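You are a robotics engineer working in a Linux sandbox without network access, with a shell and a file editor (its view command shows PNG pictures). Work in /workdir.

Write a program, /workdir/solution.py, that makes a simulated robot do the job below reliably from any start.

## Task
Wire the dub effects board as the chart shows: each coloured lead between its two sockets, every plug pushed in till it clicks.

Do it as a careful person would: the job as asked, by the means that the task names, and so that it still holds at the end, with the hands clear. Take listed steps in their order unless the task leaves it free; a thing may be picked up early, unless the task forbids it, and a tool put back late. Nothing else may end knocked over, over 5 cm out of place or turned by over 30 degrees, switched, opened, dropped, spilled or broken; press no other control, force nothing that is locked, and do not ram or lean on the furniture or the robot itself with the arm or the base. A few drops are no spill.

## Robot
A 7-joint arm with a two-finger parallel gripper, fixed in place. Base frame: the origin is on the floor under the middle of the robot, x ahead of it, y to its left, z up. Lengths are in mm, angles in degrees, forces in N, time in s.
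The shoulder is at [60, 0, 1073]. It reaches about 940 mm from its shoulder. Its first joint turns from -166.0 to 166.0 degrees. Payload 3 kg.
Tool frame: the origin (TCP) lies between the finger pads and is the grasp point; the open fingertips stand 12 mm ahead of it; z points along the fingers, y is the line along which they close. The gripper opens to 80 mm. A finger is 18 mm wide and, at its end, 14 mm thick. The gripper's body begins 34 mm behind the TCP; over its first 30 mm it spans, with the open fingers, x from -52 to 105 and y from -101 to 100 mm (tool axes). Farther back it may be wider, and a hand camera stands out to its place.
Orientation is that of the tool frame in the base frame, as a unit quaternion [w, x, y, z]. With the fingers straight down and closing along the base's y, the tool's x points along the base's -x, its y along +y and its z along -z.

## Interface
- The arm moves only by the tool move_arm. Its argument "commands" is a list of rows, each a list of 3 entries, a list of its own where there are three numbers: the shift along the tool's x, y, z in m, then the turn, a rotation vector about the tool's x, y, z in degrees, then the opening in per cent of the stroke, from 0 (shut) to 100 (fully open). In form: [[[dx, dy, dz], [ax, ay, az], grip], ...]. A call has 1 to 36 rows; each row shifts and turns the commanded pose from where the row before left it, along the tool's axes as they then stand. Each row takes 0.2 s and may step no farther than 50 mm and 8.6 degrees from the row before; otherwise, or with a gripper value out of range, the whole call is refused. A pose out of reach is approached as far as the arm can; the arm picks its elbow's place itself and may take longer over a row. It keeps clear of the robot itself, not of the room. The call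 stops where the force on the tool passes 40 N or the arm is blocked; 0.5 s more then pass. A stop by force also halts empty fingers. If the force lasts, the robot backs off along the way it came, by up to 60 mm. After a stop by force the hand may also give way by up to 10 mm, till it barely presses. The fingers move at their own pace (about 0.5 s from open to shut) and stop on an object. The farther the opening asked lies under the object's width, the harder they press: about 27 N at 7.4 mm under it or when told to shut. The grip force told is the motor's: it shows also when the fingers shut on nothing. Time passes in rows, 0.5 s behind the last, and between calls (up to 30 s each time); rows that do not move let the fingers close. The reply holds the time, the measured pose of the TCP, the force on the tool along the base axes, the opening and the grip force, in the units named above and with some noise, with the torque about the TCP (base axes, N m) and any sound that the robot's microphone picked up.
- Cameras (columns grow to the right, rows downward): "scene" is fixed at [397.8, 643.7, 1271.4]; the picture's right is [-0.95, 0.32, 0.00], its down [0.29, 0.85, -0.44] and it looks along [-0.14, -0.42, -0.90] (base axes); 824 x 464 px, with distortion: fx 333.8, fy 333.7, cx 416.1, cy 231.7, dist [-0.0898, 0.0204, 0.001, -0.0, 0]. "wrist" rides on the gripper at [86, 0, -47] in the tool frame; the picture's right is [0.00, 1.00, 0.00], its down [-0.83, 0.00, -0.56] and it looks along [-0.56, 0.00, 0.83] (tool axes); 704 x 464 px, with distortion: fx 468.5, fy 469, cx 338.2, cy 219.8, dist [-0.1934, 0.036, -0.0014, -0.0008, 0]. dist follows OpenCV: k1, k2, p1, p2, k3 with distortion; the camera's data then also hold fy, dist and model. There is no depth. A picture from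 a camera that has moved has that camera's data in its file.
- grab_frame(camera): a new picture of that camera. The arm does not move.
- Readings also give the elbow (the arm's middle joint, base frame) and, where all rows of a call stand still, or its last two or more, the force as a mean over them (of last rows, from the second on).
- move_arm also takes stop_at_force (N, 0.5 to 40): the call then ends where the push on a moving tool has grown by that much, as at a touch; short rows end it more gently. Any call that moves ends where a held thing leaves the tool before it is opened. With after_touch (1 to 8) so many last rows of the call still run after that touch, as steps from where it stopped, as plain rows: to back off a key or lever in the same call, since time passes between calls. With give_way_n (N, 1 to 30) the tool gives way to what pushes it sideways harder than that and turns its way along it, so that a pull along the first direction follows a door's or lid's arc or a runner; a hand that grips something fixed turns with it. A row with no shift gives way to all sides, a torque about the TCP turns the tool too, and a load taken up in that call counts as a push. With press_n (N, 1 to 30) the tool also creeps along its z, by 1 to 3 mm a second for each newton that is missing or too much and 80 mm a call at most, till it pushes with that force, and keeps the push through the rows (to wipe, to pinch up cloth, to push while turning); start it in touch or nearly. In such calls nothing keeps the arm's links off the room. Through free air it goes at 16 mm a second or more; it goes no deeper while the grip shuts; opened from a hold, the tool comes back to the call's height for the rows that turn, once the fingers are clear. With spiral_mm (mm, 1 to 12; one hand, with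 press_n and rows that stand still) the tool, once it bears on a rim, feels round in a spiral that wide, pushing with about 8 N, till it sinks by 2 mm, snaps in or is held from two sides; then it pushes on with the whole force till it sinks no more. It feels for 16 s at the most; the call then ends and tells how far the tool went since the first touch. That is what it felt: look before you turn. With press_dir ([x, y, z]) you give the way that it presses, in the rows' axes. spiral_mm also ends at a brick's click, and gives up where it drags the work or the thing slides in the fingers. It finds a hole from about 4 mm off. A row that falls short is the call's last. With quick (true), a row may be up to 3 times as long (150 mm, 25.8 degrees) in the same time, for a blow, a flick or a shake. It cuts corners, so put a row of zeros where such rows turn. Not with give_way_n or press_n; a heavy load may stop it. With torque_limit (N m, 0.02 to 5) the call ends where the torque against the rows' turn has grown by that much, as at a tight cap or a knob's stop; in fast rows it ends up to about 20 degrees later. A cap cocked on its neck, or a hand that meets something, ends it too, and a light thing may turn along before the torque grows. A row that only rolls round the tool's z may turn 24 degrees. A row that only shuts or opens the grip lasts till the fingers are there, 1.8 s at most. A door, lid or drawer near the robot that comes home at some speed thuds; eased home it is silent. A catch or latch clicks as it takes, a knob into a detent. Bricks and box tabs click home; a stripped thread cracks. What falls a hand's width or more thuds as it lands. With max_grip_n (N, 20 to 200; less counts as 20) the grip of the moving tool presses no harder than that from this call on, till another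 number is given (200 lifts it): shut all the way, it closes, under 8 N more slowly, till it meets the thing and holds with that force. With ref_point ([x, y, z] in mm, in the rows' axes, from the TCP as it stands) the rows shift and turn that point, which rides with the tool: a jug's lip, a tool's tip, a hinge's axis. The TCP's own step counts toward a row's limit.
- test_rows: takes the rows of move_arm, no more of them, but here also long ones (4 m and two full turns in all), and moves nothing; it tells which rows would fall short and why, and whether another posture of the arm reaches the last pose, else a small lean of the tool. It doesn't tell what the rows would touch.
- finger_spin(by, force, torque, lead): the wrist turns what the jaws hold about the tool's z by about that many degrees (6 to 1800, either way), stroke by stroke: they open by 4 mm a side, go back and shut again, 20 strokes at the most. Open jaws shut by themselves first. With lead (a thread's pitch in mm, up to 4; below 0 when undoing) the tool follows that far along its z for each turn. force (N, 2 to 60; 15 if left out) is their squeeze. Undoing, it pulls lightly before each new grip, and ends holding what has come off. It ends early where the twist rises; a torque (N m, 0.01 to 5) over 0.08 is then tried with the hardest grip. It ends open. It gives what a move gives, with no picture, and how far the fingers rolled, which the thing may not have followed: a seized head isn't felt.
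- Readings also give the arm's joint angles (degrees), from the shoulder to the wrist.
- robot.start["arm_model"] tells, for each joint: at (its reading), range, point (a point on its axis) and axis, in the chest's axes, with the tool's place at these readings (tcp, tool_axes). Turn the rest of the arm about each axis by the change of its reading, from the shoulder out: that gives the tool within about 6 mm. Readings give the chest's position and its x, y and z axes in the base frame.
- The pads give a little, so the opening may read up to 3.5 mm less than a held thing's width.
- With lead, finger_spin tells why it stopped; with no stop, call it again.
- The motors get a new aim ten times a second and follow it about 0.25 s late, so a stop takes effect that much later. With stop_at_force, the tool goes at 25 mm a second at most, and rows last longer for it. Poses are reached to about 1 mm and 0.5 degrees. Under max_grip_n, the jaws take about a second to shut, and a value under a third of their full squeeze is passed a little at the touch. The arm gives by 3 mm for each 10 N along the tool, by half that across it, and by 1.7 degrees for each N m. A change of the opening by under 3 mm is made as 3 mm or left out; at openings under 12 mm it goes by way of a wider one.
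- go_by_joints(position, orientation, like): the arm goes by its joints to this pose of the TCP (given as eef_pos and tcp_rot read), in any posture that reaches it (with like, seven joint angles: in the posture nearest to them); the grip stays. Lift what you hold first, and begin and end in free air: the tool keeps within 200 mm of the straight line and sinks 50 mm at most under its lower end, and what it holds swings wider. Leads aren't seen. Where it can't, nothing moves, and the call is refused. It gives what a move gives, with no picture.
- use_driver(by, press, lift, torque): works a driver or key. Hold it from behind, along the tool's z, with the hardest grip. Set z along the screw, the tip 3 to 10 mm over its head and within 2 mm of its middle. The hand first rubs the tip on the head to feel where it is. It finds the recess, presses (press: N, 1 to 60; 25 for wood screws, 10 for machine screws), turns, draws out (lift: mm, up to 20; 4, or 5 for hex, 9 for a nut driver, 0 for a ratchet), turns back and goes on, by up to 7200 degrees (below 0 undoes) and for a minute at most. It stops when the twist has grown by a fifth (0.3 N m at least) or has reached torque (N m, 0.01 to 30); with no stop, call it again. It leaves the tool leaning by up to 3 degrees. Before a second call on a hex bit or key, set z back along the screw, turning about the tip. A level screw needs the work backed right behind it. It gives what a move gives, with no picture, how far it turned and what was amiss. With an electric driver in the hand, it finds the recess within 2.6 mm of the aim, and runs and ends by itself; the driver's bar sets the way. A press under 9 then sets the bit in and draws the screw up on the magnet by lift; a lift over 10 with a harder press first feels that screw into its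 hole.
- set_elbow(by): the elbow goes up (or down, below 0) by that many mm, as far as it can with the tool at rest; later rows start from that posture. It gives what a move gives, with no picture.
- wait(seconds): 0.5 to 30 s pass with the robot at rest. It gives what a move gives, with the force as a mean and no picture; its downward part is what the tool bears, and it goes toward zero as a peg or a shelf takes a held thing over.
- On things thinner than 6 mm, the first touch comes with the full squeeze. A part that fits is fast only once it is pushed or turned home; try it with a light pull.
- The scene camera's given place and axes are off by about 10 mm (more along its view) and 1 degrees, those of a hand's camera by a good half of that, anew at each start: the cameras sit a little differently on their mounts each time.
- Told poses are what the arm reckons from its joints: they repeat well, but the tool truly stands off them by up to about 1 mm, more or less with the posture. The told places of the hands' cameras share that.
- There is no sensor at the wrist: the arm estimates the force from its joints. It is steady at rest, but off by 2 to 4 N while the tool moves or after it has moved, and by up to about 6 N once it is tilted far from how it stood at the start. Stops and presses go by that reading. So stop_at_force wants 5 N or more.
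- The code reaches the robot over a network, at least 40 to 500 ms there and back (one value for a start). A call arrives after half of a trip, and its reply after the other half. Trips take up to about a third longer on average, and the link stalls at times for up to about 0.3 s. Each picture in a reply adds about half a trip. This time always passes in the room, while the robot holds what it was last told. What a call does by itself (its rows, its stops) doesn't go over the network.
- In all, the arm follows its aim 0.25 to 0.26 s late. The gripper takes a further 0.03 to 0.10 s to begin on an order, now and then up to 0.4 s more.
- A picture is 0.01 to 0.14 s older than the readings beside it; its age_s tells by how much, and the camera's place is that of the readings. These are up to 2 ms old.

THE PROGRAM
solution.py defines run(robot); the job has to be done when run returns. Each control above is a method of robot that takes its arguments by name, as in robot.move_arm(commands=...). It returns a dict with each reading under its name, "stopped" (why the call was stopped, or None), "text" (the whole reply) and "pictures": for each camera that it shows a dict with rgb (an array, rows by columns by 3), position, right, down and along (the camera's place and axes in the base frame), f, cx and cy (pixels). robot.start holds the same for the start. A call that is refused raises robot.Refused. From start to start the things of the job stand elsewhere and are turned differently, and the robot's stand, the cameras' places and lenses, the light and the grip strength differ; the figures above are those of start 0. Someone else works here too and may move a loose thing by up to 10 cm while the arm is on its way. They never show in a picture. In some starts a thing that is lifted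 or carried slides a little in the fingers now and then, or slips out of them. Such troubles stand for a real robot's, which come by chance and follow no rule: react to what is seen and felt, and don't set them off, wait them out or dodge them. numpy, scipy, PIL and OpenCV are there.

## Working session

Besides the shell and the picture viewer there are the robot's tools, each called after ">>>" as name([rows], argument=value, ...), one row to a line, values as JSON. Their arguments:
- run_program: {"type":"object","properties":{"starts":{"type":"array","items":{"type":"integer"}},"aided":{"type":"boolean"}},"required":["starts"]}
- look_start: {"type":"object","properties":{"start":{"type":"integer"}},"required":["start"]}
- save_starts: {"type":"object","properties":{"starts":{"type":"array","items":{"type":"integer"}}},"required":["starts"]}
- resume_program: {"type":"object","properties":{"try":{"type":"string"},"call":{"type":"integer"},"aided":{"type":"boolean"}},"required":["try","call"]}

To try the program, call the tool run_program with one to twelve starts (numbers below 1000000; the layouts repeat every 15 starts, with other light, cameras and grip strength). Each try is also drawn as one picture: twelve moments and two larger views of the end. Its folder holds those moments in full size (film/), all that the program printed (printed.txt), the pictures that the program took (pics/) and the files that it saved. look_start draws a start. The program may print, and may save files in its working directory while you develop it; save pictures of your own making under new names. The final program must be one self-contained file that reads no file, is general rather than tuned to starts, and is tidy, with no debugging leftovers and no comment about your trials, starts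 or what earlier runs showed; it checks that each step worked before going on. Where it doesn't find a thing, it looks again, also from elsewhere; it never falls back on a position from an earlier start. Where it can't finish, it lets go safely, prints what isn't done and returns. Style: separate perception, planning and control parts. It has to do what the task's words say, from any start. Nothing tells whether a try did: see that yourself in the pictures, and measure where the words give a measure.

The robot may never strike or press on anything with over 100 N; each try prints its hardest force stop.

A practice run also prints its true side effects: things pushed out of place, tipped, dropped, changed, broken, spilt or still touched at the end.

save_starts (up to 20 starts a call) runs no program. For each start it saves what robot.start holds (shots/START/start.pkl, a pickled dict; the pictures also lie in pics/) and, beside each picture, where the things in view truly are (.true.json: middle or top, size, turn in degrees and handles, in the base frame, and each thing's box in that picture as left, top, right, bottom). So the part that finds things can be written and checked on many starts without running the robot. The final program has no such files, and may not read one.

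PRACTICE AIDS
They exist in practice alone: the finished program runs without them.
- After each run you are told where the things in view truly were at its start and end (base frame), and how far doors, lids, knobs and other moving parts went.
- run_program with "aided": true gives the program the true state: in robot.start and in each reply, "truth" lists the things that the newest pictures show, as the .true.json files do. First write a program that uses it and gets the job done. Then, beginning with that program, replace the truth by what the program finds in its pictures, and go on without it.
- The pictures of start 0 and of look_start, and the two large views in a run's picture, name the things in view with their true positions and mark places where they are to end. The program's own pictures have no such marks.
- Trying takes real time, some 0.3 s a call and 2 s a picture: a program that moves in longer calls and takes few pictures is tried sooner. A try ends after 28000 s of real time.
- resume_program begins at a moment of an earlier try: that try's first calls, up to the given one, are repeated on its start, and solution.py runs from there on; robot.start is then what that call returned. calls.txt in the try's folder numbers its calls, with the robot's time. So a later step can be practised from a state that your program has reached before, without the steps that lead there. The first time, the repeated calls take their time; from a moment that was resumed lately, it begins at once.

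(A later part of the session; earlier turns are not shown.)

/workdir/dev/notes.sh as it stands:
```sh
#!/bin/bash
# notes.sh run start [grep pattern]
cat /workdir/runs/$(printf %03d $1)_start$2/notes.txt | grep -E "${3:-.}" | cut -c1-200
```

View /workdir/runs/014_start0/film.png

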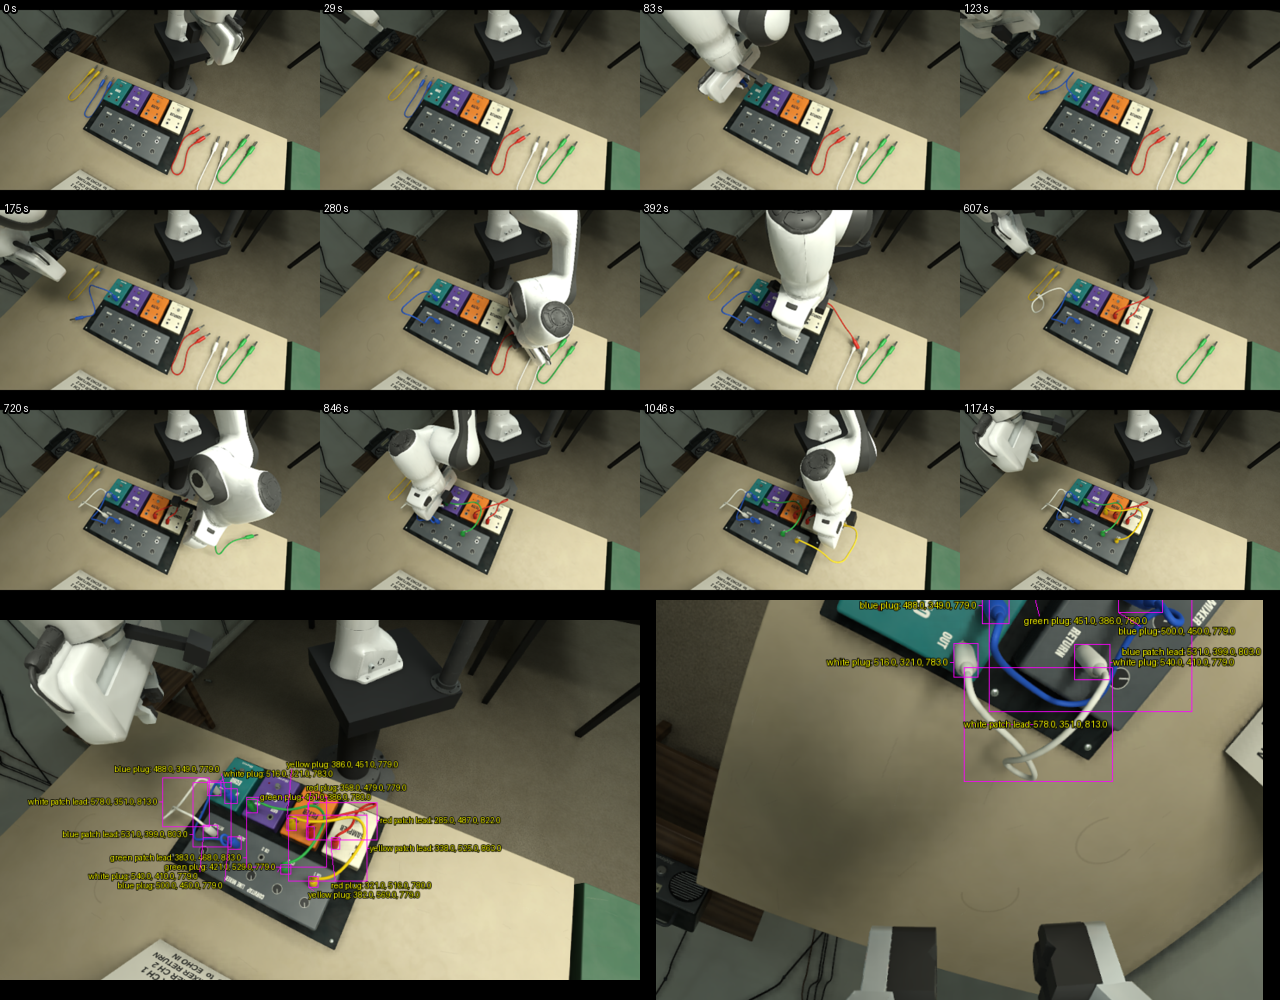

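```bash
cd /workdir && dev/notes.sh 14 1 | grep -v -E "plug_again|snap|lay_out|feed_pin"
```

```text
[11] find_board [439.0480512441563, 325.5977903563991, 768.9959194840692] -45.054861800355475 [3.5314893593664016, 3.802409870546671, -0.9223630886372709, 0.01069040574613237, 0.0043083429792760445, 0
[19] find_leads red(-274,-30,-32) yellow(386,33,-32) green(-432,59,-32) white(-312,68,-32) blue(244,23,-32)
[23] look_round blue (244,23,-32) ['(243,15,-34)h-95d-2s1.00', '(204,19,-33)h-96d2s0.99'] T:(204,20,-32)t90 (244,15,-32)t90
[31] pick open22 cost1.1 yaw-95 dz1.9 t50 at(245,28,11) F(0,-1,-2) gap13.4 q(28,36,-11,115,14,30,-32)
[34] held_plug sw94 reach52.1 grip(0.1,7.3) tip[52.1  0.2  3.7] sc1.13 n2 T:sw90 reach51.2 grip(-0.0,4.3) tip[51.2  0.1  4.1]
[38] swing_upright t68 at(205,-35,62) F(-1,0,-1) gap13.8 q(38,26,-25,123,38,51,31)
[41] held_plug sw7 reach53.7 grip(-6.8,6.5) tip[-0.5  0.1 59.8] sc1.39 n2 T:sw6 reach50.9 grip(-5.0,6.2) tip[ 0.2  0.8 56.8]
[48] held_plug sw7 reach53.3 grip(-6.7,6.6) tip[ 0.2 -0.1 59.4] sc1.31 n2 T:sw6 reach50.6 grip(-4.5,6.2) tip[ 1.2  0.9 56.5]
[62] push_home ECHO IN True t104 at(113,0,27) F(4,3,2) gap13.8 q(53,27,-22,134,7,20,72)
[67] height_in_socket ECHO IN -1.0
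[71] look_round blue (290,0,345) ['(321,73,-33)h44d2s1.00'] T:(321,73,-31)t86 (118,1,10)t1
[79] pick open22 cost0.5 yaw45 dz1.1 t138 at(313,63,12) F(0,-1,0) gap13.4 q(6,44,7,99,-9,38,-162)
[82] held_plug sw83 reach51.7 grip(0.2,3.7) tip[51.6  0.8  9.7] sc1.12 n2 T:sw86 reach52.3 grip(0.2,3.2) tip[52.3 -0.5  6.7]
[87] swing_upright t160 at(204,-36,58) F(0,0,-1) gap13.8 q(54,32,-41,122,47,56,24)
[90] held_plug sw8 reach51.8 grip(-6.1,6.6) tip[ 1.2  0.4 57.9] sc1.22 n2 T:sw8 reach50.7 grip(-5.8,6.5) tip[ 1.3  0.2 56.7]
[94] held_plug sw8 reach51.8 grip(-6.1,6.6) tip[ 1.3  0.5 57.8] sc1.18 n2 T:sw8 reach50.6 grip(-5.0,6.4) tip[ 2.   1.  56.5]
[107] push_home SEND True t186 at(49,80,29) F(3,0,4) gap13.8 q(78,40,-38,118,30,31,65)
[112] height_in_socket SEND 1.0
[112] wire blue ======== t199 at(49,79,210) F(0,0,-1) gap24.0 q(40,11,-2,118,-10,49,90)
[116] look_round red (-274,-30,-32) ['(-274,-37,-32)h-90d-1s1.00', '(-235,-37,-32)h-91d-1s0.99'] T:(-275,-36,-32)t90 (-236,-36,-32)t90
[122]    ! move_arm stopped in row 5: the force on the tool passed its limit at 40 N (the   t218 at(-274,-24,-27) F(0,-1,0) gap28.8 q(61,34,8,128,-14,19,37)
[124] pick open29 cost0.0 yaw-90 dz1.8 t221 at(-274,-24,13) F(0,0,-1) gap13.4 q(59,28,11,130,-13,23,36)
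[127] held_plug sw89 reach51.1 grip(0.0,5.2) tip[51.1  0.5  6.1] sc0.98 n2 T:sw90 reach50.7 grip(0.0,4.2) tip[50.7  0.7  4.4]
[129] held_plug sw89 reach51.4 grip(0.0,4.7) tip[51.4  0.2  5.5] sc0.92 n3 T:sw90 reach50.0 grip(0.0,3.6) tip[50.   0.5  3.8]
[133] swing_upright t242 at(-204,-35,59) F(0,0,-1) gap13.8 q(45,22,23,130,-39,45,-36)
[136] held_plug sw8 reach50.7 grip(-5.7,6.5) tip[ 1.7  0.6 56.7] sc1.06 n2 T:sw8 reach49.5 grip(-6.3,6.6) tip[ 0.7 -0.4 55.6]
[143] held_plug sw9 reach51.2 grip(-5.8,6.6) tip[ 2.   0.9 57.2] sc1.31 n2 T:sw8 reach49.3 grip(-5.6,6.5) tip[ 1.3 -0.7 55.3]
[156] push_home SAMPLER OUT True t278 at(-112,0,26) F(2,2,3) gap13.8 q(31,25,20,136,1,19,-88)
[161] height_in_socket SAMPLER OUT -1.0
[165] look_round red (-290,0,345) ['(-329,27,-29)h153d-9s1.00'] T:(-118,1,10)t0 (-331,28,-28)t98
[171]    ! move_arm stopped in row 5: the force on the tool changed by as much as was aske  t314 at(-316,20,-19) F(-1,-1,2) gap35.2 q(40,45,30,115,-44,28,-170)
[171] SETBACK pick_up/pick something is in the fingers' way t314 at(-316,20,-19) F(-1,-1,2) gap35.2 q(40,45,30,115,-44,28,-170)
[173] recover t326 at(-317,21,209) F(0,-1,-1) gap35.2 q(70,12,3,119,1,47,-199)
[178] look_round red (-323,24,-30) ['(-331,27,-28)h155d-9s0.99'] T:(-118,1,10)t0 (-333,28,-28)t98
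[184]    ! move_arm stopped in row 5: the force on the tool changed by as much as was aske  t356 at(-321,22,-18) F(0,-1,3) gap38.4 q(74,39,0,117,1,22,-192)
[184] SETBACK pick_up/pick something is in the fingers' way t356 at(-321,22,-18) F(0,-1,3) gap38.4 q(74,39,0,117,1,22,-192)
[185] recover t366 at(-319,21,209) F(0,-1,0) gap38.4 q(71,12,2,118,0,48,-192)
[189] look_round red (-325,24,-30) ['(-333,28,-29)h153d-8s0.98'] T:(-118,1,10)t0 (-334,30,-28)t98
[195]    ! move_arm stopped in row 5: the force on the tool changed by as much as was aske  t392 at(-320,23,-19) F(1,0,1) gap38.1 q(75,38,-1,117,2,21,-192)
[195] SETBACK pick_up/pick something is in the fingers' way t392 at(-320,23,-19) F(1,0,1) gap38.1 q(75,38,-1,117,2,21,-192)
[196] recover t402 at(-320,23,209) F(0,0,-2) gap38.1 q(73,12,1,118,0,47,-190)
[201] look_round red (-327,25,-30) ['(-333,29,-28)h153d-9s1.00'] T:(-118,1,10)t0 (-335,30,-28)t98
[207]    ! move_arm stopped in row 5: the force on the tool changed by as much as was aske  t430 at(-326,25,-18) F(-1,0,3) gap24.0 q(61,40,12,115,-17,25,-194)
[207] SETBACK pick_up/pick something is in the fingers' way t430 at(-326,25,-18) F(-1,0,3) gap24.0 q(61,40,12,115,-17,25,-194)
[208] recover t440 at(-325,26,209) F(-1,-1,-2) gap24.3 q(53,15,22,115,-7,50,-202)
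[213] look_round red (-327,26,-30) ['(-334,29,-28)h153d-9s0.99'] T:(-118,1,10)t0 (-335,30,-28)t98
[219]    ! move_arm stopped in row 5: the force on the tool passed its limit at 40 N (the   t470 at(-321,23,-18) F(-1,0,1) gap38.1 q(67,39,6,117,-9,22,-184)
[219] SETBACK pick_up/pick something is in the fingers' way t470 at(-321,23,-18) F(-1,0,1) gap38.1 q(67,39,6,117,-9,22,-184)
[220] recover t480 at(-321,23,210) F(0,-1,-1) gap38.1 q(61,12,13,118,-3,47,-188)
[224] look_round red (-327,26,-29) ['(-334,29,-28)h152d-7s0.97'] T:(-118,1,10)t0 (-335,30,-28)t98
[230]    ! move_arm stopped in row 5: the force on the tool changed by as much as was aske  t506 at(-321,22,-18) F(-2,-1,2) gap32.0 q(57,40,15,116,-20,24,-193)
[230] SETBACK pick_up/pick something is in the fingers' way t506 at(-321,22,-18) F(-2,-1,2) gap32.0 q(57,40,15,116,-20,24,-193)
[232] recover t517 at(-319,22,210) F(0,-1,0) gap32.0 q(69,12,4,118,1,48,-207)
[237] look_round red (-328,26,-29) ['(-333,29,-29)h153d-9s1.00'] T:(-118,1,10)t0 (-335,30,-28)t98
[245] pick open31 cost8.6 yaw177 dz1.5 t547 at(-322,24,12) F(0,0,-2) gap13.4 q(90,36,-16,116,26,29,102)
[248] held_plug sw97 reach54.0 grip(0.1,6.5) tip[53.8  0.1  0. ] sc1.21 n2 T:sw94 reach55.6 grip(-0.1,3.7) tip[55.3 -0.  -0.3]
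[252] swing_upright t567 at(-205,-33,63) F(0,-1,-1) gap13.8 q(52,20,17,130,-36,44,-38)
[255] held_plug sw4 reach55.9 grip(-6.3,6.2) tip[-2.2  0.6 61.9] sc1.21 n2 T:sw4 reach54.1 grip(-6.2,6.1) tip[-2.4 -0.4 60.1]
[259] held_plug sw5 reach56.4 grip(-6.1,6.3) tip[-1.   0.5 62.5] sc1.42 n2 T:sw4 reach54.3 grip(-5.6,6.1) tip[-1.7 -0.5 60.3]
[264]    ! move_arm stopped in row 6: the force on the tool changed by as much as was aske  t585 at(-60,2,61) F(0,0,1) gap13.8 q(31,18,15,137,2,25,-91)
[266]    ! move_arm stopped in row 7: the force on the tool changed by as much as was aske  t589 at(-61,0,61) F(-1,0,1) gap13.8 q(31,18,15,137,1,25,-90)
[268]    ! move_arm stopped in row 6: the force on the tool changed by as much as was aske  t592 at(-57,0,62) F(-1,-1,3) gap13.8 q(30,18,15,138,2,25,-92)
[270]    ! move_arm stopped in row 8: the force on the tool changed by as much as was aske  t595 at(-64,1,59) F(0,0,0) gap13.8 q(31,18,16,137,1,25,-90)
[272]    ! move_arm stopped in row 9: the force on the tool changed by as much as was aske  t599 at(-55,0,61) F(-1,0,3) gap13.8 q(30,18,16,138,1,25,-92)
[278] held_plug sw10 reach55.8 grip(-6.0,6.8) tip[ 3.7  0.8 61.7] sc1.26 n2 T:sw9 reach54.5 grip(-6.6,6.7) tip[ 1.9 -0.2 60.6]
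[291] push_home FILTER IN True t625 at(-60,-3,31) F(2,4,3) gap13.8 q(30,22,16,140,11,13,-71)
[295] height_in_socket FILTER IN -1.0
[295] wire red ======== t636 at(-60,-5,209) F(0,0,-1) gap23.7 q(27,-4,19,140,16,40,-71)
[299] look_round white (-312,68,-32) ['(-356,52,-32)h-82d-3s0.99', '(-308,67,-32)h-79d-2s0.98'] T:(-357,54,-31)t90 (-309,68,-31)t90
[307] pick open29 cost0.2 yaw-83 dz1.8 t657 at(-358,65,11) F(0,0,-1) gap13.4 q(55,44,21,102,-24,38,37)
[310] held_plug sw88 reach51.7 grip(0.0,5.6) tip[51.7  0.4  7.2] sc1.10 n2 T:sw90 reach51.6 grip(-0.0,4.1) tip[51.6  1.   4. ]
[314] swing_upright t675 at(-205,-35,59) F(0,-1,-1) gap13.8 q(31,25,37,130,-47,49,-30)
[317] held_plug sw7 reach51.9 grip(-5.6,6.4) tip[ 0.8  0.7 57.9] sc1.16 n2 T:sw7 reach49.8 grip(-5.3,6.3) tip[ 0.7 -0.3 55.8]
[325] held_plug sw8 reach52.0 grip(-5.2,6.4) tip[ 1.7  0.8 57.9] sc1.08 n2 T:sw8 reach51.1 grip(-4.6,6.3) tip[ 2.5  1.4 56.9]
[338] push_home ECHO OUT True t718 at(153,0,27) F(2,1,4) gap13.8 q(-2,29,23,129,-41,27,102)
[343] height_in_socket ECHO OUT None
[347] look_round white (323,0,345) ['(348,-60,-32)h-45d2s1.00'] T:(158,2,11)t1 (348,-58,-31)t89
[355] pick open29 cost0.0 yaw-46 dz1.8 t750 at(339,-51,12) F(1,0,-1) gap13.4 q(-6,34,10,118,-12,28,-75)
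[358] held_plug sw88 reach52.4 grip(0.0,5.1) tip[52.4  0.6  7. ] sc1.03 n2 T:sw90 reach51.2 grip(-0.0,4.9) tip[51.2 -0.3  4.9]
[362] swing_upright t768 at(205,-34,60) F(-1,0,-1) gap13.8 q(29,25,-15,123,32,48,34)
[365] held_plug sw3 reach54.8 grip(-5.5,5.9) tip[-3.1  0.4 60.7] sc1.12 n2 T:sw4 reach52.9 grip(-5.9,6.1) tip[-2.1  1.2 58.9]
[369] held_plug sw4 reach54.2 grip(-5.9,6.1) tip[-2.   0.3 60.2] sc1.33 n2 T:sw4 reach53.8 grip(-5.5,6.1) tip[-2.   0.6 59.8]
[382] push_home RETURN True t794 at(105,81,30) F(2,1,6) gap13.8 q(48,34,-16,117,9,30,72)
[386] height_in_socket RETURN 2.0
[386] wire white ======== t805 at(105,80,210) F(0,0,0) gap23.7 q(51,14,-20,115,1,50,76)
[390] look_round green (-432,59,-32) ['(-428,52,-32)h-59d-1s0.99', '(-463,32,-32)h-59d-1s0.97'] T:(-464,32,-32)t90 (-429,52,-32)t90
[398] pick open22 cost0.7 yaw-58 dz1.7 t826 at(-434,63,12) F(0,-1,-1) gap13.4 q(71,48,10,92,-11,41,11)
[401] held_plug sw88 reach51.3 grip(-0.0,5.7) tip[51.2  0.7  7.8] sc1.16 n2 T:sw90 reach51.2 grip(0.0,4.8) tip[51.2  0.4  5. ]
[405] swing_upright t843 at(-205,-35,59) F(0,-1,-1) gap13.8 q(57,20,12,131,-34,42,-39)
[408] held_plug sw2 reach54.3 grip(-5.6,5.9) tip[-3.7  0.6 60.1] sc1.27 n2 T:sw8 reach50.3 grip(-6.1,6.6) tip[ 1.1 -0.3 56.3]
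[415] held_plug sw2 reach54.2 grip(-5.8,5.9) tip[-4.4  0.9 60. ] sc1.04 n2 T:sw8 reach50.1 grip(-6.0,6.6) tip[ 1.1 -0.8 56.2]
[420]    ! move_arm stopped in row 6: the force on the tool changed by as much as was aske  t871 at(-50,81,58) F(1,0,2) gap13.8 q(39,28,7,120,-3,32,-87)
[422]    ! move_arm stopped in row 7: the force on the tool changed by as much as was aske  t875 at(-52,81,57) F(0,0,0) gap13.8 q(39,28,7,121,-4,32,-87)
[424]    ! move_arm stopped in row 7: the force on the tool changed by as much as was aske  t878 at(-48,80,57) F(0,0,2) gap13.8 q(38,27,8,121,-4,31,-87)
[426]    ! move_arm stopped in row 8: the force on the tool changed by as much as was aske  t882 at(-55,82,56) F(0,0,1) gap13.8 q(38,28,8,120,-4,32,-86)
[428]    ! move_arm stopped in row 9: the force on the tool changed by as much as was aske  t886 at(-45,80,57) F(0,0,2) gap13.8 q(37,27,8,121,-4,31,-87)
[434] held_plug sw11 reach52.7 grip(-8.2,7.3) tip[ 2.   0.7 59. ] sc1.18 n2 T:sw8 reach50.4 grip(-6.1,6.6) tip[ 1.2 -0.8 56.5]
[434] SETBACK insert/stand_upright the plug sits badly in the fingers t893 at(-50,78,160) F(-1,1,-1) gap13.8 q(40,15,7,121,-1,43,-58)
[437]    ! move_arm stopped in row 5: the force on the tool changed by as much as was aske  t912 at(-235,-10,17) F(-1,-1,3) gap13.8 q(54,28,11,130,-13,24,31)
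[439] put_down t915 at(-235,-11,77) F(0,-1,-1) gap44.8 q(52,19,15,132,-9,30,28)
[446] inspect 6 {} [] (-359,36,-31) (-262,-14,-31) (157,1,11) (112,82,10) (-118,1,10) (-66,1,10) (55,82,11) (117,2,10) (347,44,-32) (384,28,-32)
[446] recover t930 at(-56,-58,220) F(-1,-2,0) gap80.0 q(17,-17,33,149,1,39,54)
[450] look_round green (-235,-10,-40) ['(-358,34,-31)h-149d-0s0.99', '(-261,-15,-31)h-60d-3s0.98'] T:(-359,36,-31)t90 (-262,-14,-31)t90
[458] pick open29 cost0.0 yaw-59 dz1.7 t950 at(-267,-5,12) F(0,0,-2) gap13.4 q(42,33,25,126,-30,27,15)
[461] held_plug sw89 reach51.5 grip(0.0,5.1) tip[51.5  0.6  6.2] sc1.04 n2 T:sw90 reach50.1 grip(-0.0,5.0) tip[50.1  0.4  5. ]
[465] swing_upright t966 at(-203,-34,59) F(0,0,0) gap13.8 q(35,24,33,130,-45,48,-32)
[468] held_plug sw-0 reach55.0 grip(-6.4,5.7) tip[-6.6  0.1 60.7] sc1.23 n2 T:sw6 reach52.2 grip(-7.6,6.5) tip[-2.3 -1.2 58.4]
[475] held_plug sw7 reach54.0 grip(-7.6,6.6) tip[-1.4  0.4 60.3] sc1.07 n2 T:sw6 reach52.1 grip(-7.5,6.5) tip[-2.2 -0.6 58.3]
[493] push_home CH 2 False t1017 at(-50,77,32) F(3,2,7) gap13.8 q(23,32,21,123,-11,24,-54)
[496] grip_standing t1021 at(-56,80,33) F(2,-3,2) gap13.8 q(30,32,16,120,-16,30,-48)
[499] push_home CH 2 True t1024 at(-55,80,29) F(2,0,5) gap13.8 q(30,32,16,120,-16,29,-47)
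[504] height_in_socket CH 2 0.5
[508] look_round green (-290,8,345) ['(-181,87,-15)h-138d20s0.96'] T:(-181,89,-17)t62 (-56,82,10)t1
[516] pick open25 cost4.0 yaw-148 dz0.2 t1058 at(-174,93,30) F(0,0,-1) gap13.8 q(54,34,3,114,-4,32,73)
[519] held_plug sw60 reach49.8 grip(0.7,4.5) tip[43.8  1.  29.3] sc1.23 n2 T:sw61 reach49.3 grip(1.6,2.8) tip[44.7  1.2 26.7]
[523] swing_upright t1076 at(-204,-35,55) F(2,-2,-1) gap13.8 q(73,20,-4,132,-27,39,-43)
[526] held_plug sw8 reach50.7 grip(-5.3,6.4) tip[ 1.8  0.5 56.7] sc1.35 n2 T:sw7 reach48.1 grip(-4.6,6.3) tip[ 1.3 -0.8 54. ]
[530] held_plug sw8 reach50.6 grip(-5.5,6.5) tip[ 1.9  0.8 56.5] sc1.32 n2 T:sw8 reach48.6 grip(-4.4,6.3) tip[ 2.2 -0.1 54.4]
[545] push_home SIREN OUT True t1107 at(70,1,26) F(3,1,5) gap13.8 q(44,25,-10,132,28,28,-126)
[549] height_in_socket SIREN OUT 1.0
[549] wire green ======== t1118 at(70,-1,210) F(0,0,0) gap24.0 q(45,2,-14,131,11,51,-112)
[553] look_round yellow (386,33,-32) ['(384,27,-32)h-112d-1s1.00', '(347,43,-32)h-112d-1s1.00'] T:(347,44,-32)t90 (384,28,-32)t90
[561] pick open29 cost0.5 yaw-113 dz2.1 t1141 at(389,39,11) F(0,0,-1) gap13.4 q(26,50,-23,92,26,43,-30)
[564] held_plug sw89 reach52.8 grip(-0.0,5.9) tip[52.8 -0.   7. ] sc1.24 n2 T:sw90 reach51.8 grip(0.0,4.9) tip[51.8  0.3  5. ]
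[568] swing_upright t1158 at(205,-35,61) F(0,0,-1) gap13.8 q(49,30,-36,122,44,54,26)
[571] held_plug sw5 reach54.8 grip(-6.5,6.3) tip[-1.6  0.4 60.8] sc1.30 n2 T:sw5 reach53.0 grip(-6.5,6.3) tip[-1.9  0.6 59.1]
[579] held_plug sw10 reach55.4 grip(-6.7,6.8) tip[ 2.7  0.7 61.4] sc1.39 n2 T:sw9 reach53.3 grip(-5.1,6.5) tip[ 3.4 -0.8 59.1]
[593] push_home CH 1 True t1202 at(-105,80,30) F(3,2,1) gap13.8 q(76,35,-25,118,43,36,-116)
[598] height_in_socket CH 1 -0.5
[602] look_round yellow (-290,48,345) ['(-298,14,-32)h-135d0s1.00'] T:(-299,16,-31)t90 (-112,81,10)t0
[608]    ! move_arm stopped in row 5: the force on the tool passed its limit at 40 N (the   t1236 at(-289,24,-27) F(0,0,1) gap29.1 q(67,39,3,117,-5,24,74)
[610] pick open29 cost0.0 yaw-135 dz1.7 t1239 at(-289,25,13) F(0,1,-1) gap13.4 q(67,33,4,119,-4,28,74)
[613] held_plug sw97 reach52.4 grip(0.3,8.1) tip[52.3  0.6  2.1] sc0.85 n2 T:sw90 reach52.5 grip(0.0,4.5) tip[52.5  0.9  4.5]
[615] held_plug sw88 reach52.3 grip(-0.0,6.1) tip[52.3  0.5  7.6] sc0.98 n3 T:sw90 reach52.6 grip(0.0,4.9) tip[52.6  1.6  4.9]
[619] swing_upright t1260 at(-205,-34,61) F(0,-2,-2) gap13.8 q(35,24,34,130,-44,48,-32)
[622] held_plug sw5 reach55.2 grip(-6.5,6.3) tip[-1.4  0.7 61.2] sc1.01 n2 T:sw5 reach53.9 grip(-7.1,6.3) tip[-2.5 -1.  60.1]
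[626] held_plug sw5 reach55.5 grip(-6.5,6.3) tip[-1.2  0.8 61.5] sc1.29 n2 T:sw5 reach53.8 grip(-6.3,6.3) tip[-1.5 -1.4 59.9]
[639] push_home FILTER OUT True t1287 at(-19,0,30) F(2,2,3) gap13.8 q(14,25,26,136,-13,22,-85)
[644] height_in_socket FILTER OUT 0.5
[644] wire yellow ======== t1299 at(-20,-1,210) F(-1,0,0) gap23.7 q(30,-1,11,134,8,48,-99)
[650] height_in_socket SIREN OUT 2.5
[650] inspect 10 {} [] (65,1,11) (-56,82,10) (157,1,11) (112,82,10) (-118,1,10) (-67,2,10) (55,82,11) (118,1,10) (-26,1,10) (-112,81,10)
[651] END t1310 at(-56,-57,257) F(1,0,-1) gap80.0 q(5,-24,44,146,12,46,44) cpu84
```

```bash
cd /workdir && sed -n '/^\[615\]/,$p' runs/014_start0/moves.txt | cut -c1-220; sed -n '/^\[28\]/,/^\[31\]/p;/^\[171\]/,/^\[174\]/p;/^\[475\]/,/^\[478\]/p' runs/014_start0/moves.txt | cut -c1-220
```

```text
[615] make_sure/grip_in move_arm 27 t1136 aim[240.6 -47.7 162.2] at[158.2  -0.4 113.8] F[0.6 0.7 1.5] gap24.2 q(56,19,-21,126,11,37,73)  
[616] grip_in/grip_standing move_arm 1 t1138 aim[158.    0.  113.2] at[158.1  -0.4 114. ] F[0.5 0.6 1.6] gap24.2 q(56,19,-21,126,11,37,73)  
[617] grip_in/grip_standing move_arm 16 t1141 aim[158.    0.  113.2] at[158.2   0.   33.8] F[0.4 0.4 1.9] gap24.2 q(53,29,-17,124,16,28,69)  
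[618] grip_in/grip_standing move_arm 1 t1142 aim[158.    0.   33.2] at[158.3  -0.2  33.9] F[ 0.4 -0.3  2.2] gap13.9 q(53,29,-17,124,16,29,69)  
[619] make_sure/push_home move_arm 1 t1143 aim[158.    0.   33.2] at[158.3   0.4  33.7] F[ 0.4 -2.1 10.5] gap13.9 q(53,29,-17,124,16,29,69)  
[620] make_sure/push_home move_arm 1 t1144 aim[158.1  -0.1  29.2] at[158.4   0.5  33.7] F[-0.6 -3.2 16.6] gap13.9 q(53,29,-16,124,17,28,68)  
[621] make_sure/push_home move_arm 11 t1147 aim[158.2  -0.6  25.2] at[158.6   0.5  33.1] F[-0.4 -1.5 15.9] gap13.9 q(53,29,-16,125,16,28,69)  
[622] make_sure/push_home move_arm 1 t1148 aim[158.2  -0.6  25.2] at[158.6   0.5  33.1] F[-0.8 -0.9 20.2] gap13.9 q(53,29,-16,125,16,28,69)  
[623] make_sure/push_home move_arm 13 t1152 aim[158.1  -1.   23.2] at[158.7   0.4  31.7] F[-1.1  1.3 14. ] gap13.9 q(52,29,-16,125,16,27,69)  
[624] make_sure/push_home move_arm 1 t1152 aim[158.1  -1.   23.2] at[158.8   0.5  31.7] F[-1.1 -3.7 22. ] gap13.9 q(52,30,-16,124,16,28,69)  
[625] make_sure/push_home move_arm 19 t1157 aim[157.8  -0.6  20.4] at[158.6   0.4  29.9] F[ 1.3 -2.1 15.2] gap14.1 q(54,30,-17,124,18,28,68)  
[626] make_sure/push_home move_arm 1 t1158 aim[157.8  -0.6  20.4] at[158.6   0.5  29.9] F[-1.8 -3.4 22.3] gap13.9 q(54,30,-17,124,18,28,68)  
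[627] make_sure/push_home move_arm 1 t1159 aim[158.2  -1.1  18. ] at[158.6   0.2  29.9] F[1.1 4.2 3.5] gap13.9 q(54,30,-17,125,18,28,68)  
[628] make_sure/release move_arm 1 t1160 aim[157.7  -2.   25.8] at[158.6   0.2  30.3] F[-0.3  0.   0.1] gap24.0 q(54,30,-17,125,18,28,68)  
[629] make_sure/release move_arm 7 t1163 aim[157.7  -2.   25.8] at[157.1  -3.1  62.8] F[-1.5 -0.4 -4. ] gap23.8 q(55,25,-19,126,15,32,70)  stopped in row 5: the force on the tool 
[631] release/withdraw move_arm 6 t1164 aim[157.1  -3.1  62.8] at[156.8  -2.8  64.1] F[-0.6  0.1 -3.6] gap23.8 q(55,25,-19,126,15,32,70)  stopped in row 1: the force on the tool 
[632] release/withdraw move_arm 4 t1166 aim[156.8  -2.8  64.1] at[156.9  -2.2  55.8] F[ 0.8  1.6 -0.1] gap24.0 q(49,25,-13,126,10,30,43)  
[633] release/withdraw move_arm 7 t1173 aim[156.8  -2.8  54.1] at[157.1  -4.3 211.9] F[ 0.2 -0.2 -1.2] gap24.0 q(50,7,-16,124,2,49,49)  
[634]  move_arm 3 t1174 aim[156.8  -2.8 210. ] at[157.4  -4.1 257.5] F[-0.2  0.8 -0.9] gap24.0 q(50,4,-15,121,1,55,50)  
[28] pick_up/hover move_arm 4 t44 aim[253.6 -52.8   6.6] at[254.  -52.   -3.1] F[0.9 1.8 0.7] gap21.6 q(43,32,-16,128,22,23,-44)  
[29] pick_up/pick move_arm 5 t46 aim[253.5 -52.1  -3.5] at[253.9 -52.2 -27.5] F[ 0.7 -0.   1.9] gap21.6 q(41,36,-14,127,23,20,-45)  stopped in row 5: the force on the tool 
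[30] pick_up/pick move_arm 1 t47 aim[253.9 -52.2 -27.5] at[253.9 -52.2 -27.5] F[0.3 0.3 1.1] gap13.6 q(41,36,-14,127,23,20,-45)  
[31] pick_up/pick move_arm 3 t49 aim[253.9 -52.2 -27.5] at[253.4 -52.5  12.1] F[-0.4  0.8 -1.2] gap13.6 q(43,30,-17,129,20,24,-43)  
[171] pick_up/hover move_arm 4 t310 aim[-273.6  -17.4    7.4] at[-274.1  -18.    -4.2] F[0.2 0.5 1.7] gap28.6 q(65,42,13,107,-16,32,64)  
[172] pick_up/pick move_arm 5 t312 aim[-274.2  -17.5   -3.5] at[-274.3  -18.1  -27.3] F[ 0.4 -0.4  5.8] gap28.8 q(65,45,12,106,-16,31,65)  
[173] pick_up/pick move_arm 1 t313 aim[-274.2  -17.5  -28.5] at[-274.3  -17.9  -27.3] F[1.2 1.3 1.9] gap24.4 q(65,45,12,106,-16,31,64)  stopped in row 1: the force on the tool 
[174] recover/put_down move_arm 6 t318 aim[-274.3  -17.9  -27.3] at[-274.3  -17.9   80.2] F[ 0.1  1.1 -0.2] gap13.6 q(63,32,15,109,-13,40,62)  
[475] pick_up/hover move_arm 4 t875 aim[314.5 -83.7   6.7] at[314.5 -82.9  -4. ] F[-0.7  0.4  0.7] gap28.6 q(16,30,1,129,0,20,-22)  
[476] pick_up/pick move_arm 5 t876 aim[314.5 -83.2  -3.5] at[314.7 -82.2 -27.5] F[0.5 0.8 3.5] gap28.4 q(16,34,0,128,0,18,-22)  
[477] pick_up/pick move_arm 1 t877 aim[314.5 -83.2 -28.5] at[314.8 -82.4 -27. ] F[ 0.1  1.  -0.2] gap16.7 q(16,34,0,128,0,18,-22)  stopped in row 1: the force on the tool 
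[478] recover/put_down move_arm 6 t882 aim[314.8 -82.4 -27. ] at[315.  -82.4  79.1] F[ 0.2  0.9 -1.8] gap13.6 q(16,19,1,131,0,30,-22)  
```

```bash
cd /workdir && dev/notes.sh 14 2 | grep -v -E "snap|lay_out|feed_pin|swing_upright t|height_in|recover" | cut -c1-170 | awk 'NR<=400' | grep -v -E "plug_again" | head -120
```

```text
[11] find_board [440.39746851809406, 326.86036568586474, 770.4791369406088] -45.105760612177605 [3.0514522256138865, -10.21675839577542, 5.949961256256386, -0.00320923594
[19] find_leads red(-210,-41,-33) yellow(386,62,-33) green(-459,66,-33) white(-327,-58,-33) blue(267,-77,-33)
[23] look_round red (-210,-41,-33) ['(-251,-35,-32)h-106d-3s1.00', '(-212,-47,-34)h-107d4s1.00'] T:(-252,-35,-33)t90 (-212,-48,-33)t90
[31] pick open29 cost0.0 yaw-108 dz0.7 t57 at(-247,-22,11) F(0,1,0) gap13.6 q(61,27,6,131,-8,22,47)
[34] held_plug sw90 reach52.3 grip(0.0,5.0) tip[52.3  0.1  5.2] sc1.21 n2 T:sw90 reach53.6 grip(0.0,5.4) tip[53.6 -0.4  5.5]
[41] held_plug sw5 reach53.1 grip(-6.0,6.3) tip[-1.1 -0.2 59.1] sc1.20 n2 T:sw5 reach54.1 grip(-5.3,6.1) tip[-0.7  0.3 60.1]
[48] held_plug sw6 reach53.1 grip(-6.6,6.4) tip[-1.  -0.2 59.2] sc1.18 n2 T:sw5 reach53.9 grip(-4.9,6.1) tip[-0.2  0.5 59.8]
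[61] push_home SAMPLER OUT True t113 at(-112,0,30) F(0,2,2) gap13.9 q(33,24,18,136,-3,20,-83)
[70] look_round red (-290,0,345) ['(-316,-34,-27)h142d17s1.00'] T:(-118,-1,10)t1 (-316,-35,-26)t73
[78] pick open29 cost4.0 yaw141 dz0.5 t153 at(-306,-43,20) F(-1,0,0) gap13.6 q(44,31,28,128,-32,27,-178)
[81] held_plug sw75 reach52.2 grip(0.6,3.6) tip[50.8 -0.5 17.5] sc1.05 n2 T:sw75 reach51.9 grip(0.1,5.2) tip[50.3 -0.7 18.6]
[88] held_plug sw6 reach51.8 grip(-4.6,6.2) tip[ 1.2  0.1 57.7] sc1.06 n2 T:sw6 reach54.1 grip(-6.2,6.4) tip[-0.5 -0.2 60.2]
[92] held_plug sw7 reach52.5 grip(-5.2,6.3) tip[ 0.9  0.4 58.5] sc1.30 n2 T:sw7 reach53.5 grip(-6.3,6.5) tip[ 0.5  0.5 59.6]
[105] push_home FILTER IN True t200 at(-60,0,29) F(2,3,4) gap13.9 q(62,23,-13,135,30,24,-112)
[109] wire red ======== t210 at(-60,-1,209) F(0,0,2) gap23.8 q(64,-1,-18,134,9,47,-95)
[113] look_round blue (267,-77,-33) ['(264,-83,-34)h-112d1s0.99', '(228,-69,-32)h-110d-2s0.97'] T:(227,-70,-33)t90 (264,-85,-33)t90
[121] pick open29 cost0.3 yaw-112 dz1.0 t234 at(233,-56,11) F(-1,0,1) gap13.6 q(37,29,-20,131,25,23,-27)
[124] held_plug sw90 reach52.9 grip(0.0,5.0) tip[52.9 -0.5  4.9] sc1.07 n2 T:sw90 reach54.2 grip(-0.0,5.6) tip[54.2 -0.5  5.5]
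[131] held_plug sw6 reach52.9 grip(-6.3,6.3) tip[-1.  -0.2 59. ] sc1.36 n2 T:sw5 reach53.6 grip(-5.0,6.1) tip[-0.3 -0.8 59.5]
[138] held_plug sw6 reach53.2 grip(-6.3,6.4) tip[-0.7 -0.2 59.3] sc1.25 n2 T:sw7 reach53.5 grip(-5.3,6.3) tip[ 1.  -0.4 59.5]
[152] push_home ECHO IN True t293 at(113,0,29) F(3,2,4) gap13.9 q(56,27,-25,133,13,21,67)
[161] look_round blue (290,0,345) ['(312,-63,-31)h-47d6s0.95'] T:(118,-1,9)t1 (312,-63,-32)t85
[169] pick open29 cost0.0 yaw-47 dz0.7 t327 at(302,-52,12) F(1,0,1) gap13.6 q(20,32,-11,123,13,26,-89)
[172] held_plug sw83 reach52.0 grip(0.4,2.7) tip[52.  -0.3  8.7] sc1.25 n2 T:sw85 reach53.1 grip(0.2,3.2) tip[53.1  0.4  7.8]
[179] held_plug sw5 reach51.0 grip(-4.4,6.1) tip[-0.3 -0.6 56.9] sc1.01 n2 T:sw6 reach51.5 grip(-5.0,6.2) tip[ 0.5 -0.8 57.4]
[183] held_plug sw5 reach50.9 grip(-4.6,6.1) tip[-0.3 -0.7 56.8] sc1.01 n2 T:sw6 reach50.6 grip(-4.7,6.2) tip[ 0.4 -0.7 56.6]
[188]    ! move_arm stopped in row 7: the force on the tool changed by as much as was aske  t367 at(50,81,55) F(1,0,0) gap13.9 q(74,35,-37,118,27,35,66)
[190]    ! move_arm stopped in row 7: the force on the tool changed by as much as was aske  t370 at(53,81,55) F(-1,-2,0) gap13.9 q(74,35,-36,118,27,35,65)
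[192]    ! move_arm stopped in row 7: the force on the tool changed by as much as was aske  t374 at(50,81,55) F(1,-1,2) gap13.9 q(74,35,-36,118,26,35,66)
[194]    ! move_arm stopped in row 7: the force on the tool changed by as much as was aske  t377 at(55,81,56) F(-1,-2,2) gap13.9 q(73,35,-36,118,27,35,65)
[196]    ! move_arm stopped in row 8: the force on the tool changed by as much as was aske  t381 at(46,81,56) F(0,-2,0) gap13.9 q(74,35,-36,118,26,35,67)
[202] held_plug sw7 reach51.3 grip(-6.4,6.5) tip[ 0.2 -0.7 57.4] sc1.16 n2 T:sw7 reach51.2 grip(-4.1,6.2) tip[ 2.  -0.3 57. ]
[216] push_home SEND True t409 at(50,78,27) F(3,1,5) gap13.9 q(67,35,-28,122,23,24,39)
[221] wire blue ======== t423 at(51,77,210) F(0,-1,0) gap23.8 q(35,10,2,121,-9,45,59)
[225] look_round white (-327,-58,-33) ['(-378,-43,-28)h170d-10s0.94', '(-374,-72,-31)h-157d0s0.93'] T:(-378,-43,-28)t99 (-375,-73,-32)t89
[231]    ! move_arm stopped in row 4: the force on the tool changed by as much as was aske  t444 at(-365,-67,-14) F(-1,0,4) gap38.4 q(66,34,14,126,-21,22,96)
[231] SETBACK pick_up/pick something is in the fingers' way t444 at(-365,-67,-14) F(-1,0,4) gap38.4 q(66,34,14,126,-21,22,96)
[237] look_round white (-367,-70,-31) ['(-378,-46,-29)h172d-4s0.92', '(-375,-73,-31)h-156d-2s0.90'] T:(-379,-45,-31)t94 (-375,-73,-32)t88
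[243]    ! move_arm stopped in row 5: the force on the tool changed by as much as was aske  t475 at(-367,-46,-13) F(0,-1,1) gap38.8 q(86,35,-4,122,7,23,105)
[243] SETBACK pick_up/pick something is in the fingers' way t475 at(-367,-46,-13) F(0,-1,1) gap38.8 q(86,35,-4,122,7,23,105)
[248] look_round white (-372,-47,-30) ['(-375,-72,-30)h-157d1s0.92', '(-380,-45,-30)h172d-5s0.90'] T:(-379,-45,-30)t95 (-376,-72,-32)t88
[254]    ! move_arm stopped in row 5: the force on the tool changed by as much as was aske  t506 at(-367,-45,-13) F(2,-1,3) gap38.1 q(86,35,-5,122,7,23,105)
[254] SETBACK pick_up/pick something is in the fingers' way t506 at(-367,-45,-13) F(2,-1,3) gap38.1 q(86,35,-5,122,7,23,105)
[259] look_round white (-373,-46,-31) ['(-381,-47,-29)h178d-14s0.89', '(-377,-73,-31)h-154d-4s0.86'] T:(-381,-46,-31)t94 (-378,-73,-32)t88
[265]    ! move_arm stopped in row 4: the force on the tool changed by as much as was aske  t536 at(-367,-67,-14) F(1,-1,1) gap30.9 q(85,33,-2,126,3,21,93)
[265] SETBACK pick_up/pick something is in the fingers' way t536 at(-367,-67,-14) F(1,-1,1) gap30.9 q(85,33,-2,126,3,21,93)
[270] look_round white (-371,-70,-31) ['(-377,-73,-32)h-155d-1s0.90', '(-381,-46,-30)h173d-4s0.89'] T:(-381,-46,-31)t95 (-378,-73,-32)t88
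[276]    ! move_arm stopped in row 4: the force on the tool passed its limit at 40 N (the   t565 at(-362,-66,-13) F(0,0,2) gap31.3 q(91,33,-8,126,11,21,105)
[276] SETBACK pick_up/pick something is in the fingers' way t565 at(-362,-66,-13) F(0,0,2) gap31.3 q(91,33,-8,126,11,21,105)
[281] look_round white (-371,-70,-32) ['(-376,-72,-32)h-163d14s0.89', '(-380,-46,-31)h173d-4s0.88'] T:(-380,-45,-31)t94 (-376,-73,-32)t87
[288]    ! move_arm stopped in row 4: the force on the tool changed by as much as was aske  t605 at(-369,-46,-13) F(-1,-1,1) gap38.1 q(42,44,36,119,-49,33,-170)
[288] SETBACK pick_up/pick something is in the fingers' way t605 at(-369,-46,-13) F(-1,-1,1) gap38.1 q(42,44,36,119,-49,33,-170)
[295] look_round white (-373,-47,-32) ['(-381,-45,-28)h176d-16s0.93', '(-378,-72,-33)h-157d-0s0.91'] T:(-381,-45,-29)t97 (-378,-72,-32)t89
[301]    ! move_arm stopped in row 5: the force on the tool changed by as much as was aske  t646 at(-367,-67,-14) F(1,0,2) gap32.0 q(92,34,-8,126,12,22,105)
[301] SETBACK pick_up/pick something is in the fingers' way t646 at(-367,-67,-14) F(1,0,2) gap32.0 q(92,34,-8,126,12,22,105)
[306] look_round white (-372,-69,-33) ['(-378,-73,-32)h-156d-2s0.89', '(-381,-46,-30)h173d-5s0.86'] T:(-381,-46,-30)t95 (-378,-73,-32)t88
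[312]    ! move_arm stopped in row 4: the force on the tool changed by as much as was aske  t674 at(-370,-68,-13) F(0,0,2) gap38.1 q(90,33,-6,126,9,21,75)
[312] SETBACK pick_up/pick something is in the fingers' way t674 at(-370,-68,-13) F(0,0,2) gap38.1 q(90,33,-6,126,9,21,75)
[313] wire white ======== t684 at(-369,-69,210) F(0,0,1) gap38.1 q(91,6,-8,126,1,49,81)
[317] look_round green (-459,66,-33) ['(-463,58,-32)h-121d-1s0.99', '(-497,79,-32)h-121d-0s0.99'] T:(-498,80,-33)t90 (-464,59,-33)t90
[325] pick open29 cost0.5 yaw-122 dz0.9 t705 at(-456,71,11) F(-1,0,-1) gap13.6 q(86,51,-6,86,7,44,64)
[328] held_plug sw93 reach51.3 grip(0.1,6.6) tip[51.3  0.3  3.9] sc1.00 n2 T:sw90 reach52.6 grip(0.0,6.4) tip[52.6 -0.8  6.4]
[335] held_plug sw6 reach53.5 grip(-7.5,6.5) tip[-1.7 -0.1 59.7] sc1.38 n2 T:sw5 reach53.4 grip(-4.6,6.1) tip[-0.1  0.3 59.3]
[342] held_plug sw6 reach52.5 grip(-7.2,6.5) tip[-1.3 -0.2 58.6] sc1.12 n2 T:sw8 reach52.0 grip(-5.5,6.5) tip[ 1.8  0.6 58. ]
[356] push_home CH 2 True t766 at(-52,80,28) F(0,1,6) gap13.9 q(35,32,10,120,2,29,-93)
[364] look_round green (-290,48,345) ['(-241,38,-31)h-131d2s0.99'] T:(-242,38,-32)t86 (-56,80,9)t1
[372] pick open29 cost0.0 yaw-131 dz0.7 t802 at(-232,49,12) F(0,0,0) gap13.3 q(57,34,7,119,-8,28,65)
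[375] held_plug sw92 reach52.7 grip(-0.0,4.6) tip[52.7  0.2  3.1] sc0.99 n2 T:sw86 reach53.4 grip(0.2,3.5) tip[53.4 -0.9  7.3]
[377] held_plug sw85 reach52.1 grip(0.3,2.9) tip[52.2 -0.1  7.7] sc1.01 n3 T:sw86 reach52.8 grip(0.1,4.3) tip[52.8 -0.9  8.1]
[384] held_plug sw4 reach52.6 grip(-5.9,6.1) tip[-2.3 -0.2 58.6] sc1.29 n2 T:sw4 reach52.9 grip(-5.8,6.1) tip[-2.1  0.5 58.8]
[388] held_plug sw5 reach52.2 grip(-6.0,6.2) tip[-1.6 -0.4 58.2] sc1.36 n2 T:sw4 reach53.0 grip(-5.1,6.1) tip[-1.5  0.6 58.9]
[402] push_home SIREN OUT True t855 at(72,0,29) F(4,1,3) gap13.9 q(6,26,23,134,-12,24,-96)
[407] wire green ======== t868 at(71,-2,210) F(-1,0,1) gap24.1 q(0,1,32,132,6,49,-107)
[411] look_round yellow (386,62,-33) ['(386,55,-33)h-87d0s0.98', '(347,53,-33)h-86d-1s0.95'] T:(345,52,-33)t90 (386,54,-33)t90
[419] pick open29 cost0.2 yaw-87 dz0.8 t892 at(386,68,12) F(1,1,1) gap13.6 q(-2,52,13,85,-14,45,-32)
[422] held_plug sw89 reach50.9 grip(0.0,5.5) tip[50.9 -0.7  6.5] sc0.95 n2 T:sw90 reach53.7 grip(0.0,4.7) tip[53.7  0.   4.8]
[424] held_plug sw90 reach52.3 grip(0.0,4.5) tip[52.3 -0.8  4.6] sc0.97 n3 T:sw90 reach52.9 grip(0.0,5.1) tip[52.9 -0.1  5.2]
[431] held_plug sw6 reach51.1 grip(-5.1,6.2) tip[ 0.  -0.1 57. ] sc1.20 n2 T:sw5 reach52.0 grip(-4.6,6.1) tip[-0.1 -0.1 57.9]
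[439] held_plug sw6 reach52.1 grip(-4.9,6.2) tip[ 0.3 -0.2 58. ] sc1.37 n2 T:sw7 reach51.9 grip(-4.8,6.3) tip[ 1.6  0.3 57.9]
[452] push_home CH 1 True t959 at(-108,80,29) F(2,3,3) gap13.9 q(36,32,15,120,-5,28,-83)
[460] look_round yellow (-290,48,345) ['(-289,-3,-32)h-126d0s1.00'] T:(-289,-4,-32)t90 (-113,80,10)t1
[468] pick open29 cost0.0 yaw-125 dz0.8 t995 at(-281,8,12) F(0,0,0) gap13.6 q(59,32,11,123,-13,26,70)
[471] held_plug sw92 reach52.1 grip(-0.0,5.3) tip[52.1 -0.1  3.5] sc1.04 n2 T:sw90 reach53.3 grip(0.0,5.3) tip[53.3 -0.5  5.4]
[478] held_plug sw3 reach54.3 grip(-6.6,6.1) tip[-3.3 -0.3 60.3] sc1.35 n2 T:sw3 reach54.5 grip(-6.1,6.0) tip[-3.4  0.4 60.4]
[482] held_plug sw4 reach54.2 grip(-6.8,6.2) tip[-3.1 -0.2 60.2] sc1.05 n2 T:sw3 reach54.5 grip(-5.6,6.0) tip[-2.4  0.8 60.4]
[496] push_home FILTER OUT True t1044 at(-19,0,29) F(2,2,4) gap13.9 q(11,26,28,136,-20,23,-80)
[501] wire yellow ======== t1058 at(-20,-1,210) F(0,-2,2) gap23.8 q(28,-1,14,134,6,47,-97)
[507] inspect 8 {} [] (65,-1,10) (-56,80,9) (-381,-46,-31) (-378,-73,-32) (-118,-1,10) (-66,-1,9) (118,-1,9) (55,80,9) (-27,-1,9) (-112,79,10)
[507] wire red ======== t1068 at(-55,-58,220) F(1,-1,0) gap79.9 q(1,-21,50,149,12,40,46)
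[507] wire blue ======== t1068 at(-55,-58,220) F(1,-1,0) gap79.9 q(1,-21,50,149,12,40,46)
[511] look_round white (-371,-70,-32) ['(-380,-46,-32)h169d6s0.87', '(-377,-72,-31)h-145d-20s0.80'] T:(-381,-46,-31)t94 (-378,-73,-32)t87
[517]    ! move_arm stopped in row 4: the force on the tool changed by as much as was aske  t1092 at(-371,-46,-13) F(-1,0,3) gap38.1 q(16,73,67,115,-83,62,-160)
[517] SETBACK pick_up/pick something is in the fingers' way t1092 at(-371,-46,-13) F(-1,0,3) gap38.1 q(16,73,67,115,-83,62,-160)
[524] look_round white (-374,-47,-31) ['(-381,-45,-28)h176d-15s0.94', '(-379,-72,-31)h-157d-2s0.93'] T:(-381,-45,-29)t97 (-379,-72,-32)t89
[530]    ! move_arm stopped in row 4: the force on the tool changed by as much as was aske  t1133 at(-370,-67,-13) F(1,0,2) gap34.7 q(93,34,-9,125,14,22,79)
[530] SETBACK pick_up/pick something is in the fingers' way t1133 at(-370,-67,-13) F(1,0,2) gap34.7 q(93,34,-9,125,14,22,79)
[535] look_round white (-372,-70,-31) ['(-378,-73,-31)h-159d1s0.91', '(-381,-46,-30)h174d-7s0.89'] T:(-382,-46,-30)t96 (-379,-73,-32)t89
[541]    ! move_arm stopped in row 5: the force on the tool changed by as much as was aske  t1164 at(-368,-46,-13) F(-2,-2,3) gap38.1 q(91,35,-9,122,19,24,94)
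[541] SETBACK pick_up/pick something is in the fingers' way t1164 at(-368,-46,-13) F(-2,-2,3) gap38.1 q(91,35,-9,122,19,24,94)
[546] look_round white (-374,-47,-31) ['(-382,-45,-27)h177d-16s0.94', '(-379,-72,-32)h-159d1s0.93'] T:(-382,-45,-29)t97 (-379,-72,-32)t89
[552]    ! move_arm stopped in row 4: the force on the tool changed by as much as was aske  t1194 at(-365,-65,-13) F(0,0,3) gap29.2 q(91,33,-8,126,12,21,98)
[552] SETBACK pick_up/pick something is in the fingers' way t1194 at(-365,-65,-13) F(0,0,3) gap29.2 q(91,33,-8,126,12,21,98)
[557] look_round white (-373,-69,-32) ['(-379,-73,-31)h-157d-3s0.90', '(-382,-46,-30)h174d-6s0.90'] T:(-382,-46,-31)t95 (-379,-72,-32)t88
[563]    ! move_arm stopped in row 4: the force on the tool passed its limit at 40 N (the   t1221 at(-370,-68,-13) F(-2,1,2) gap38.1 q(90,34,-7,126,10,21,75)
[563] SETBACK pick_up/pick something is in the fingers' way t1221 at(-370,-68,-13) F(-2,1,2) gap38.1 q(90,34,-7,126,10,21,75)
[568] look_round white (-373,-70,-32) ['(-377,-73,-31)h-169d25s0.89', '(-381,-46,-30)h174d-5s0.88'] T:(-381,-47,-31)t95 (-379,-72,-32)t88
[574]    ! move_arm stopped in row 5: the force on the tool changed by as much as was aske  t1252 at(-366,-47,-14) F(1,-1,1) gap38.1 q(90,35,-8,123,14,23,96)
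[574] SETBACK pick_up/pick something is in the fingers' way t1252 at(-366,-47,-14) F(1,-1,1) gap38.1 q(90,35,-8,123,14,23,96)
[579] look_round white (-374,-47,-31) ['(-379,-71,-32)h-159d0s0.93', '(-382,-45,-29)h173d-8s0.92'] T:(-382,-45,-29)t97 (-379,-72,-32)t89
[585]    ! move_arm stopped in row 5: the force on the tool changed by as much as was aske  t1281 at(-365,-64,-14) F(-1,-1,3) gap35.0 q(89,33,-6,126,10,21,83)
[585] SETBACK pick_up/pick something is in the fingers' way t1281 at(-365,-64,-14) F(-1,-1,3) gap35.0 q(89,33,-6,126,10,21,83)
[590] look_round white (-373,-69,-32) ['(-381,-44,-30)h178d-15s0.92', '(-379,-71,-32)h-157d-3s0.92'] T:(-382,-45,-29)t97 (-380,-71,-32)t89
[596]    ! move_arm stopped in row 4: the force on the tool changed by as much as was aske  t1309 at(-370,-67,-14) F(-1,1,5) gap28.6 q(89,34,-5,125,8,21,101)
[596] SETBACK pick_up/pick something is in the fingers' way t1309 at(-370,-67,-14) F(-1,1,5) gap28.6 q(89,34,-5,125,8,21,101)
[597] wire white ======== t1319 at(-370,-68,209) F(0,-1,1) gap28.9 q(90,6,-8,125,1,49,106)
[597] wire green ======== t1319 at(-370,-68,209) F(0,-1,1) gap28.9 q(90,6,-8,125,1,49,106)
[597] wire yellow ======== t1319 at(-370,-68,209) F(0,-1,1) gap28.9 q(90,6,-8,125,1,49,106)
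[603] inspect 8 {} [] (65,-1,10) (-56,80,9) (-382,-46,-31) (-379,-72,-32) (-118,-1,10) (-66,-1,9) (118,-1,9) (55,80,9) (-27,-1,9) (-112,79,10)
[603] wire red ======== t1331 at(-56,-58,219) F(1,0,1) gap79.9 q(57,-14,-8,148,-16,41,66)
[603] wire blue ======== t1331 at(-56,-58,219) F(1,0,1) gap79.9 q(57,-14,-8,148,-16,41,66)
```

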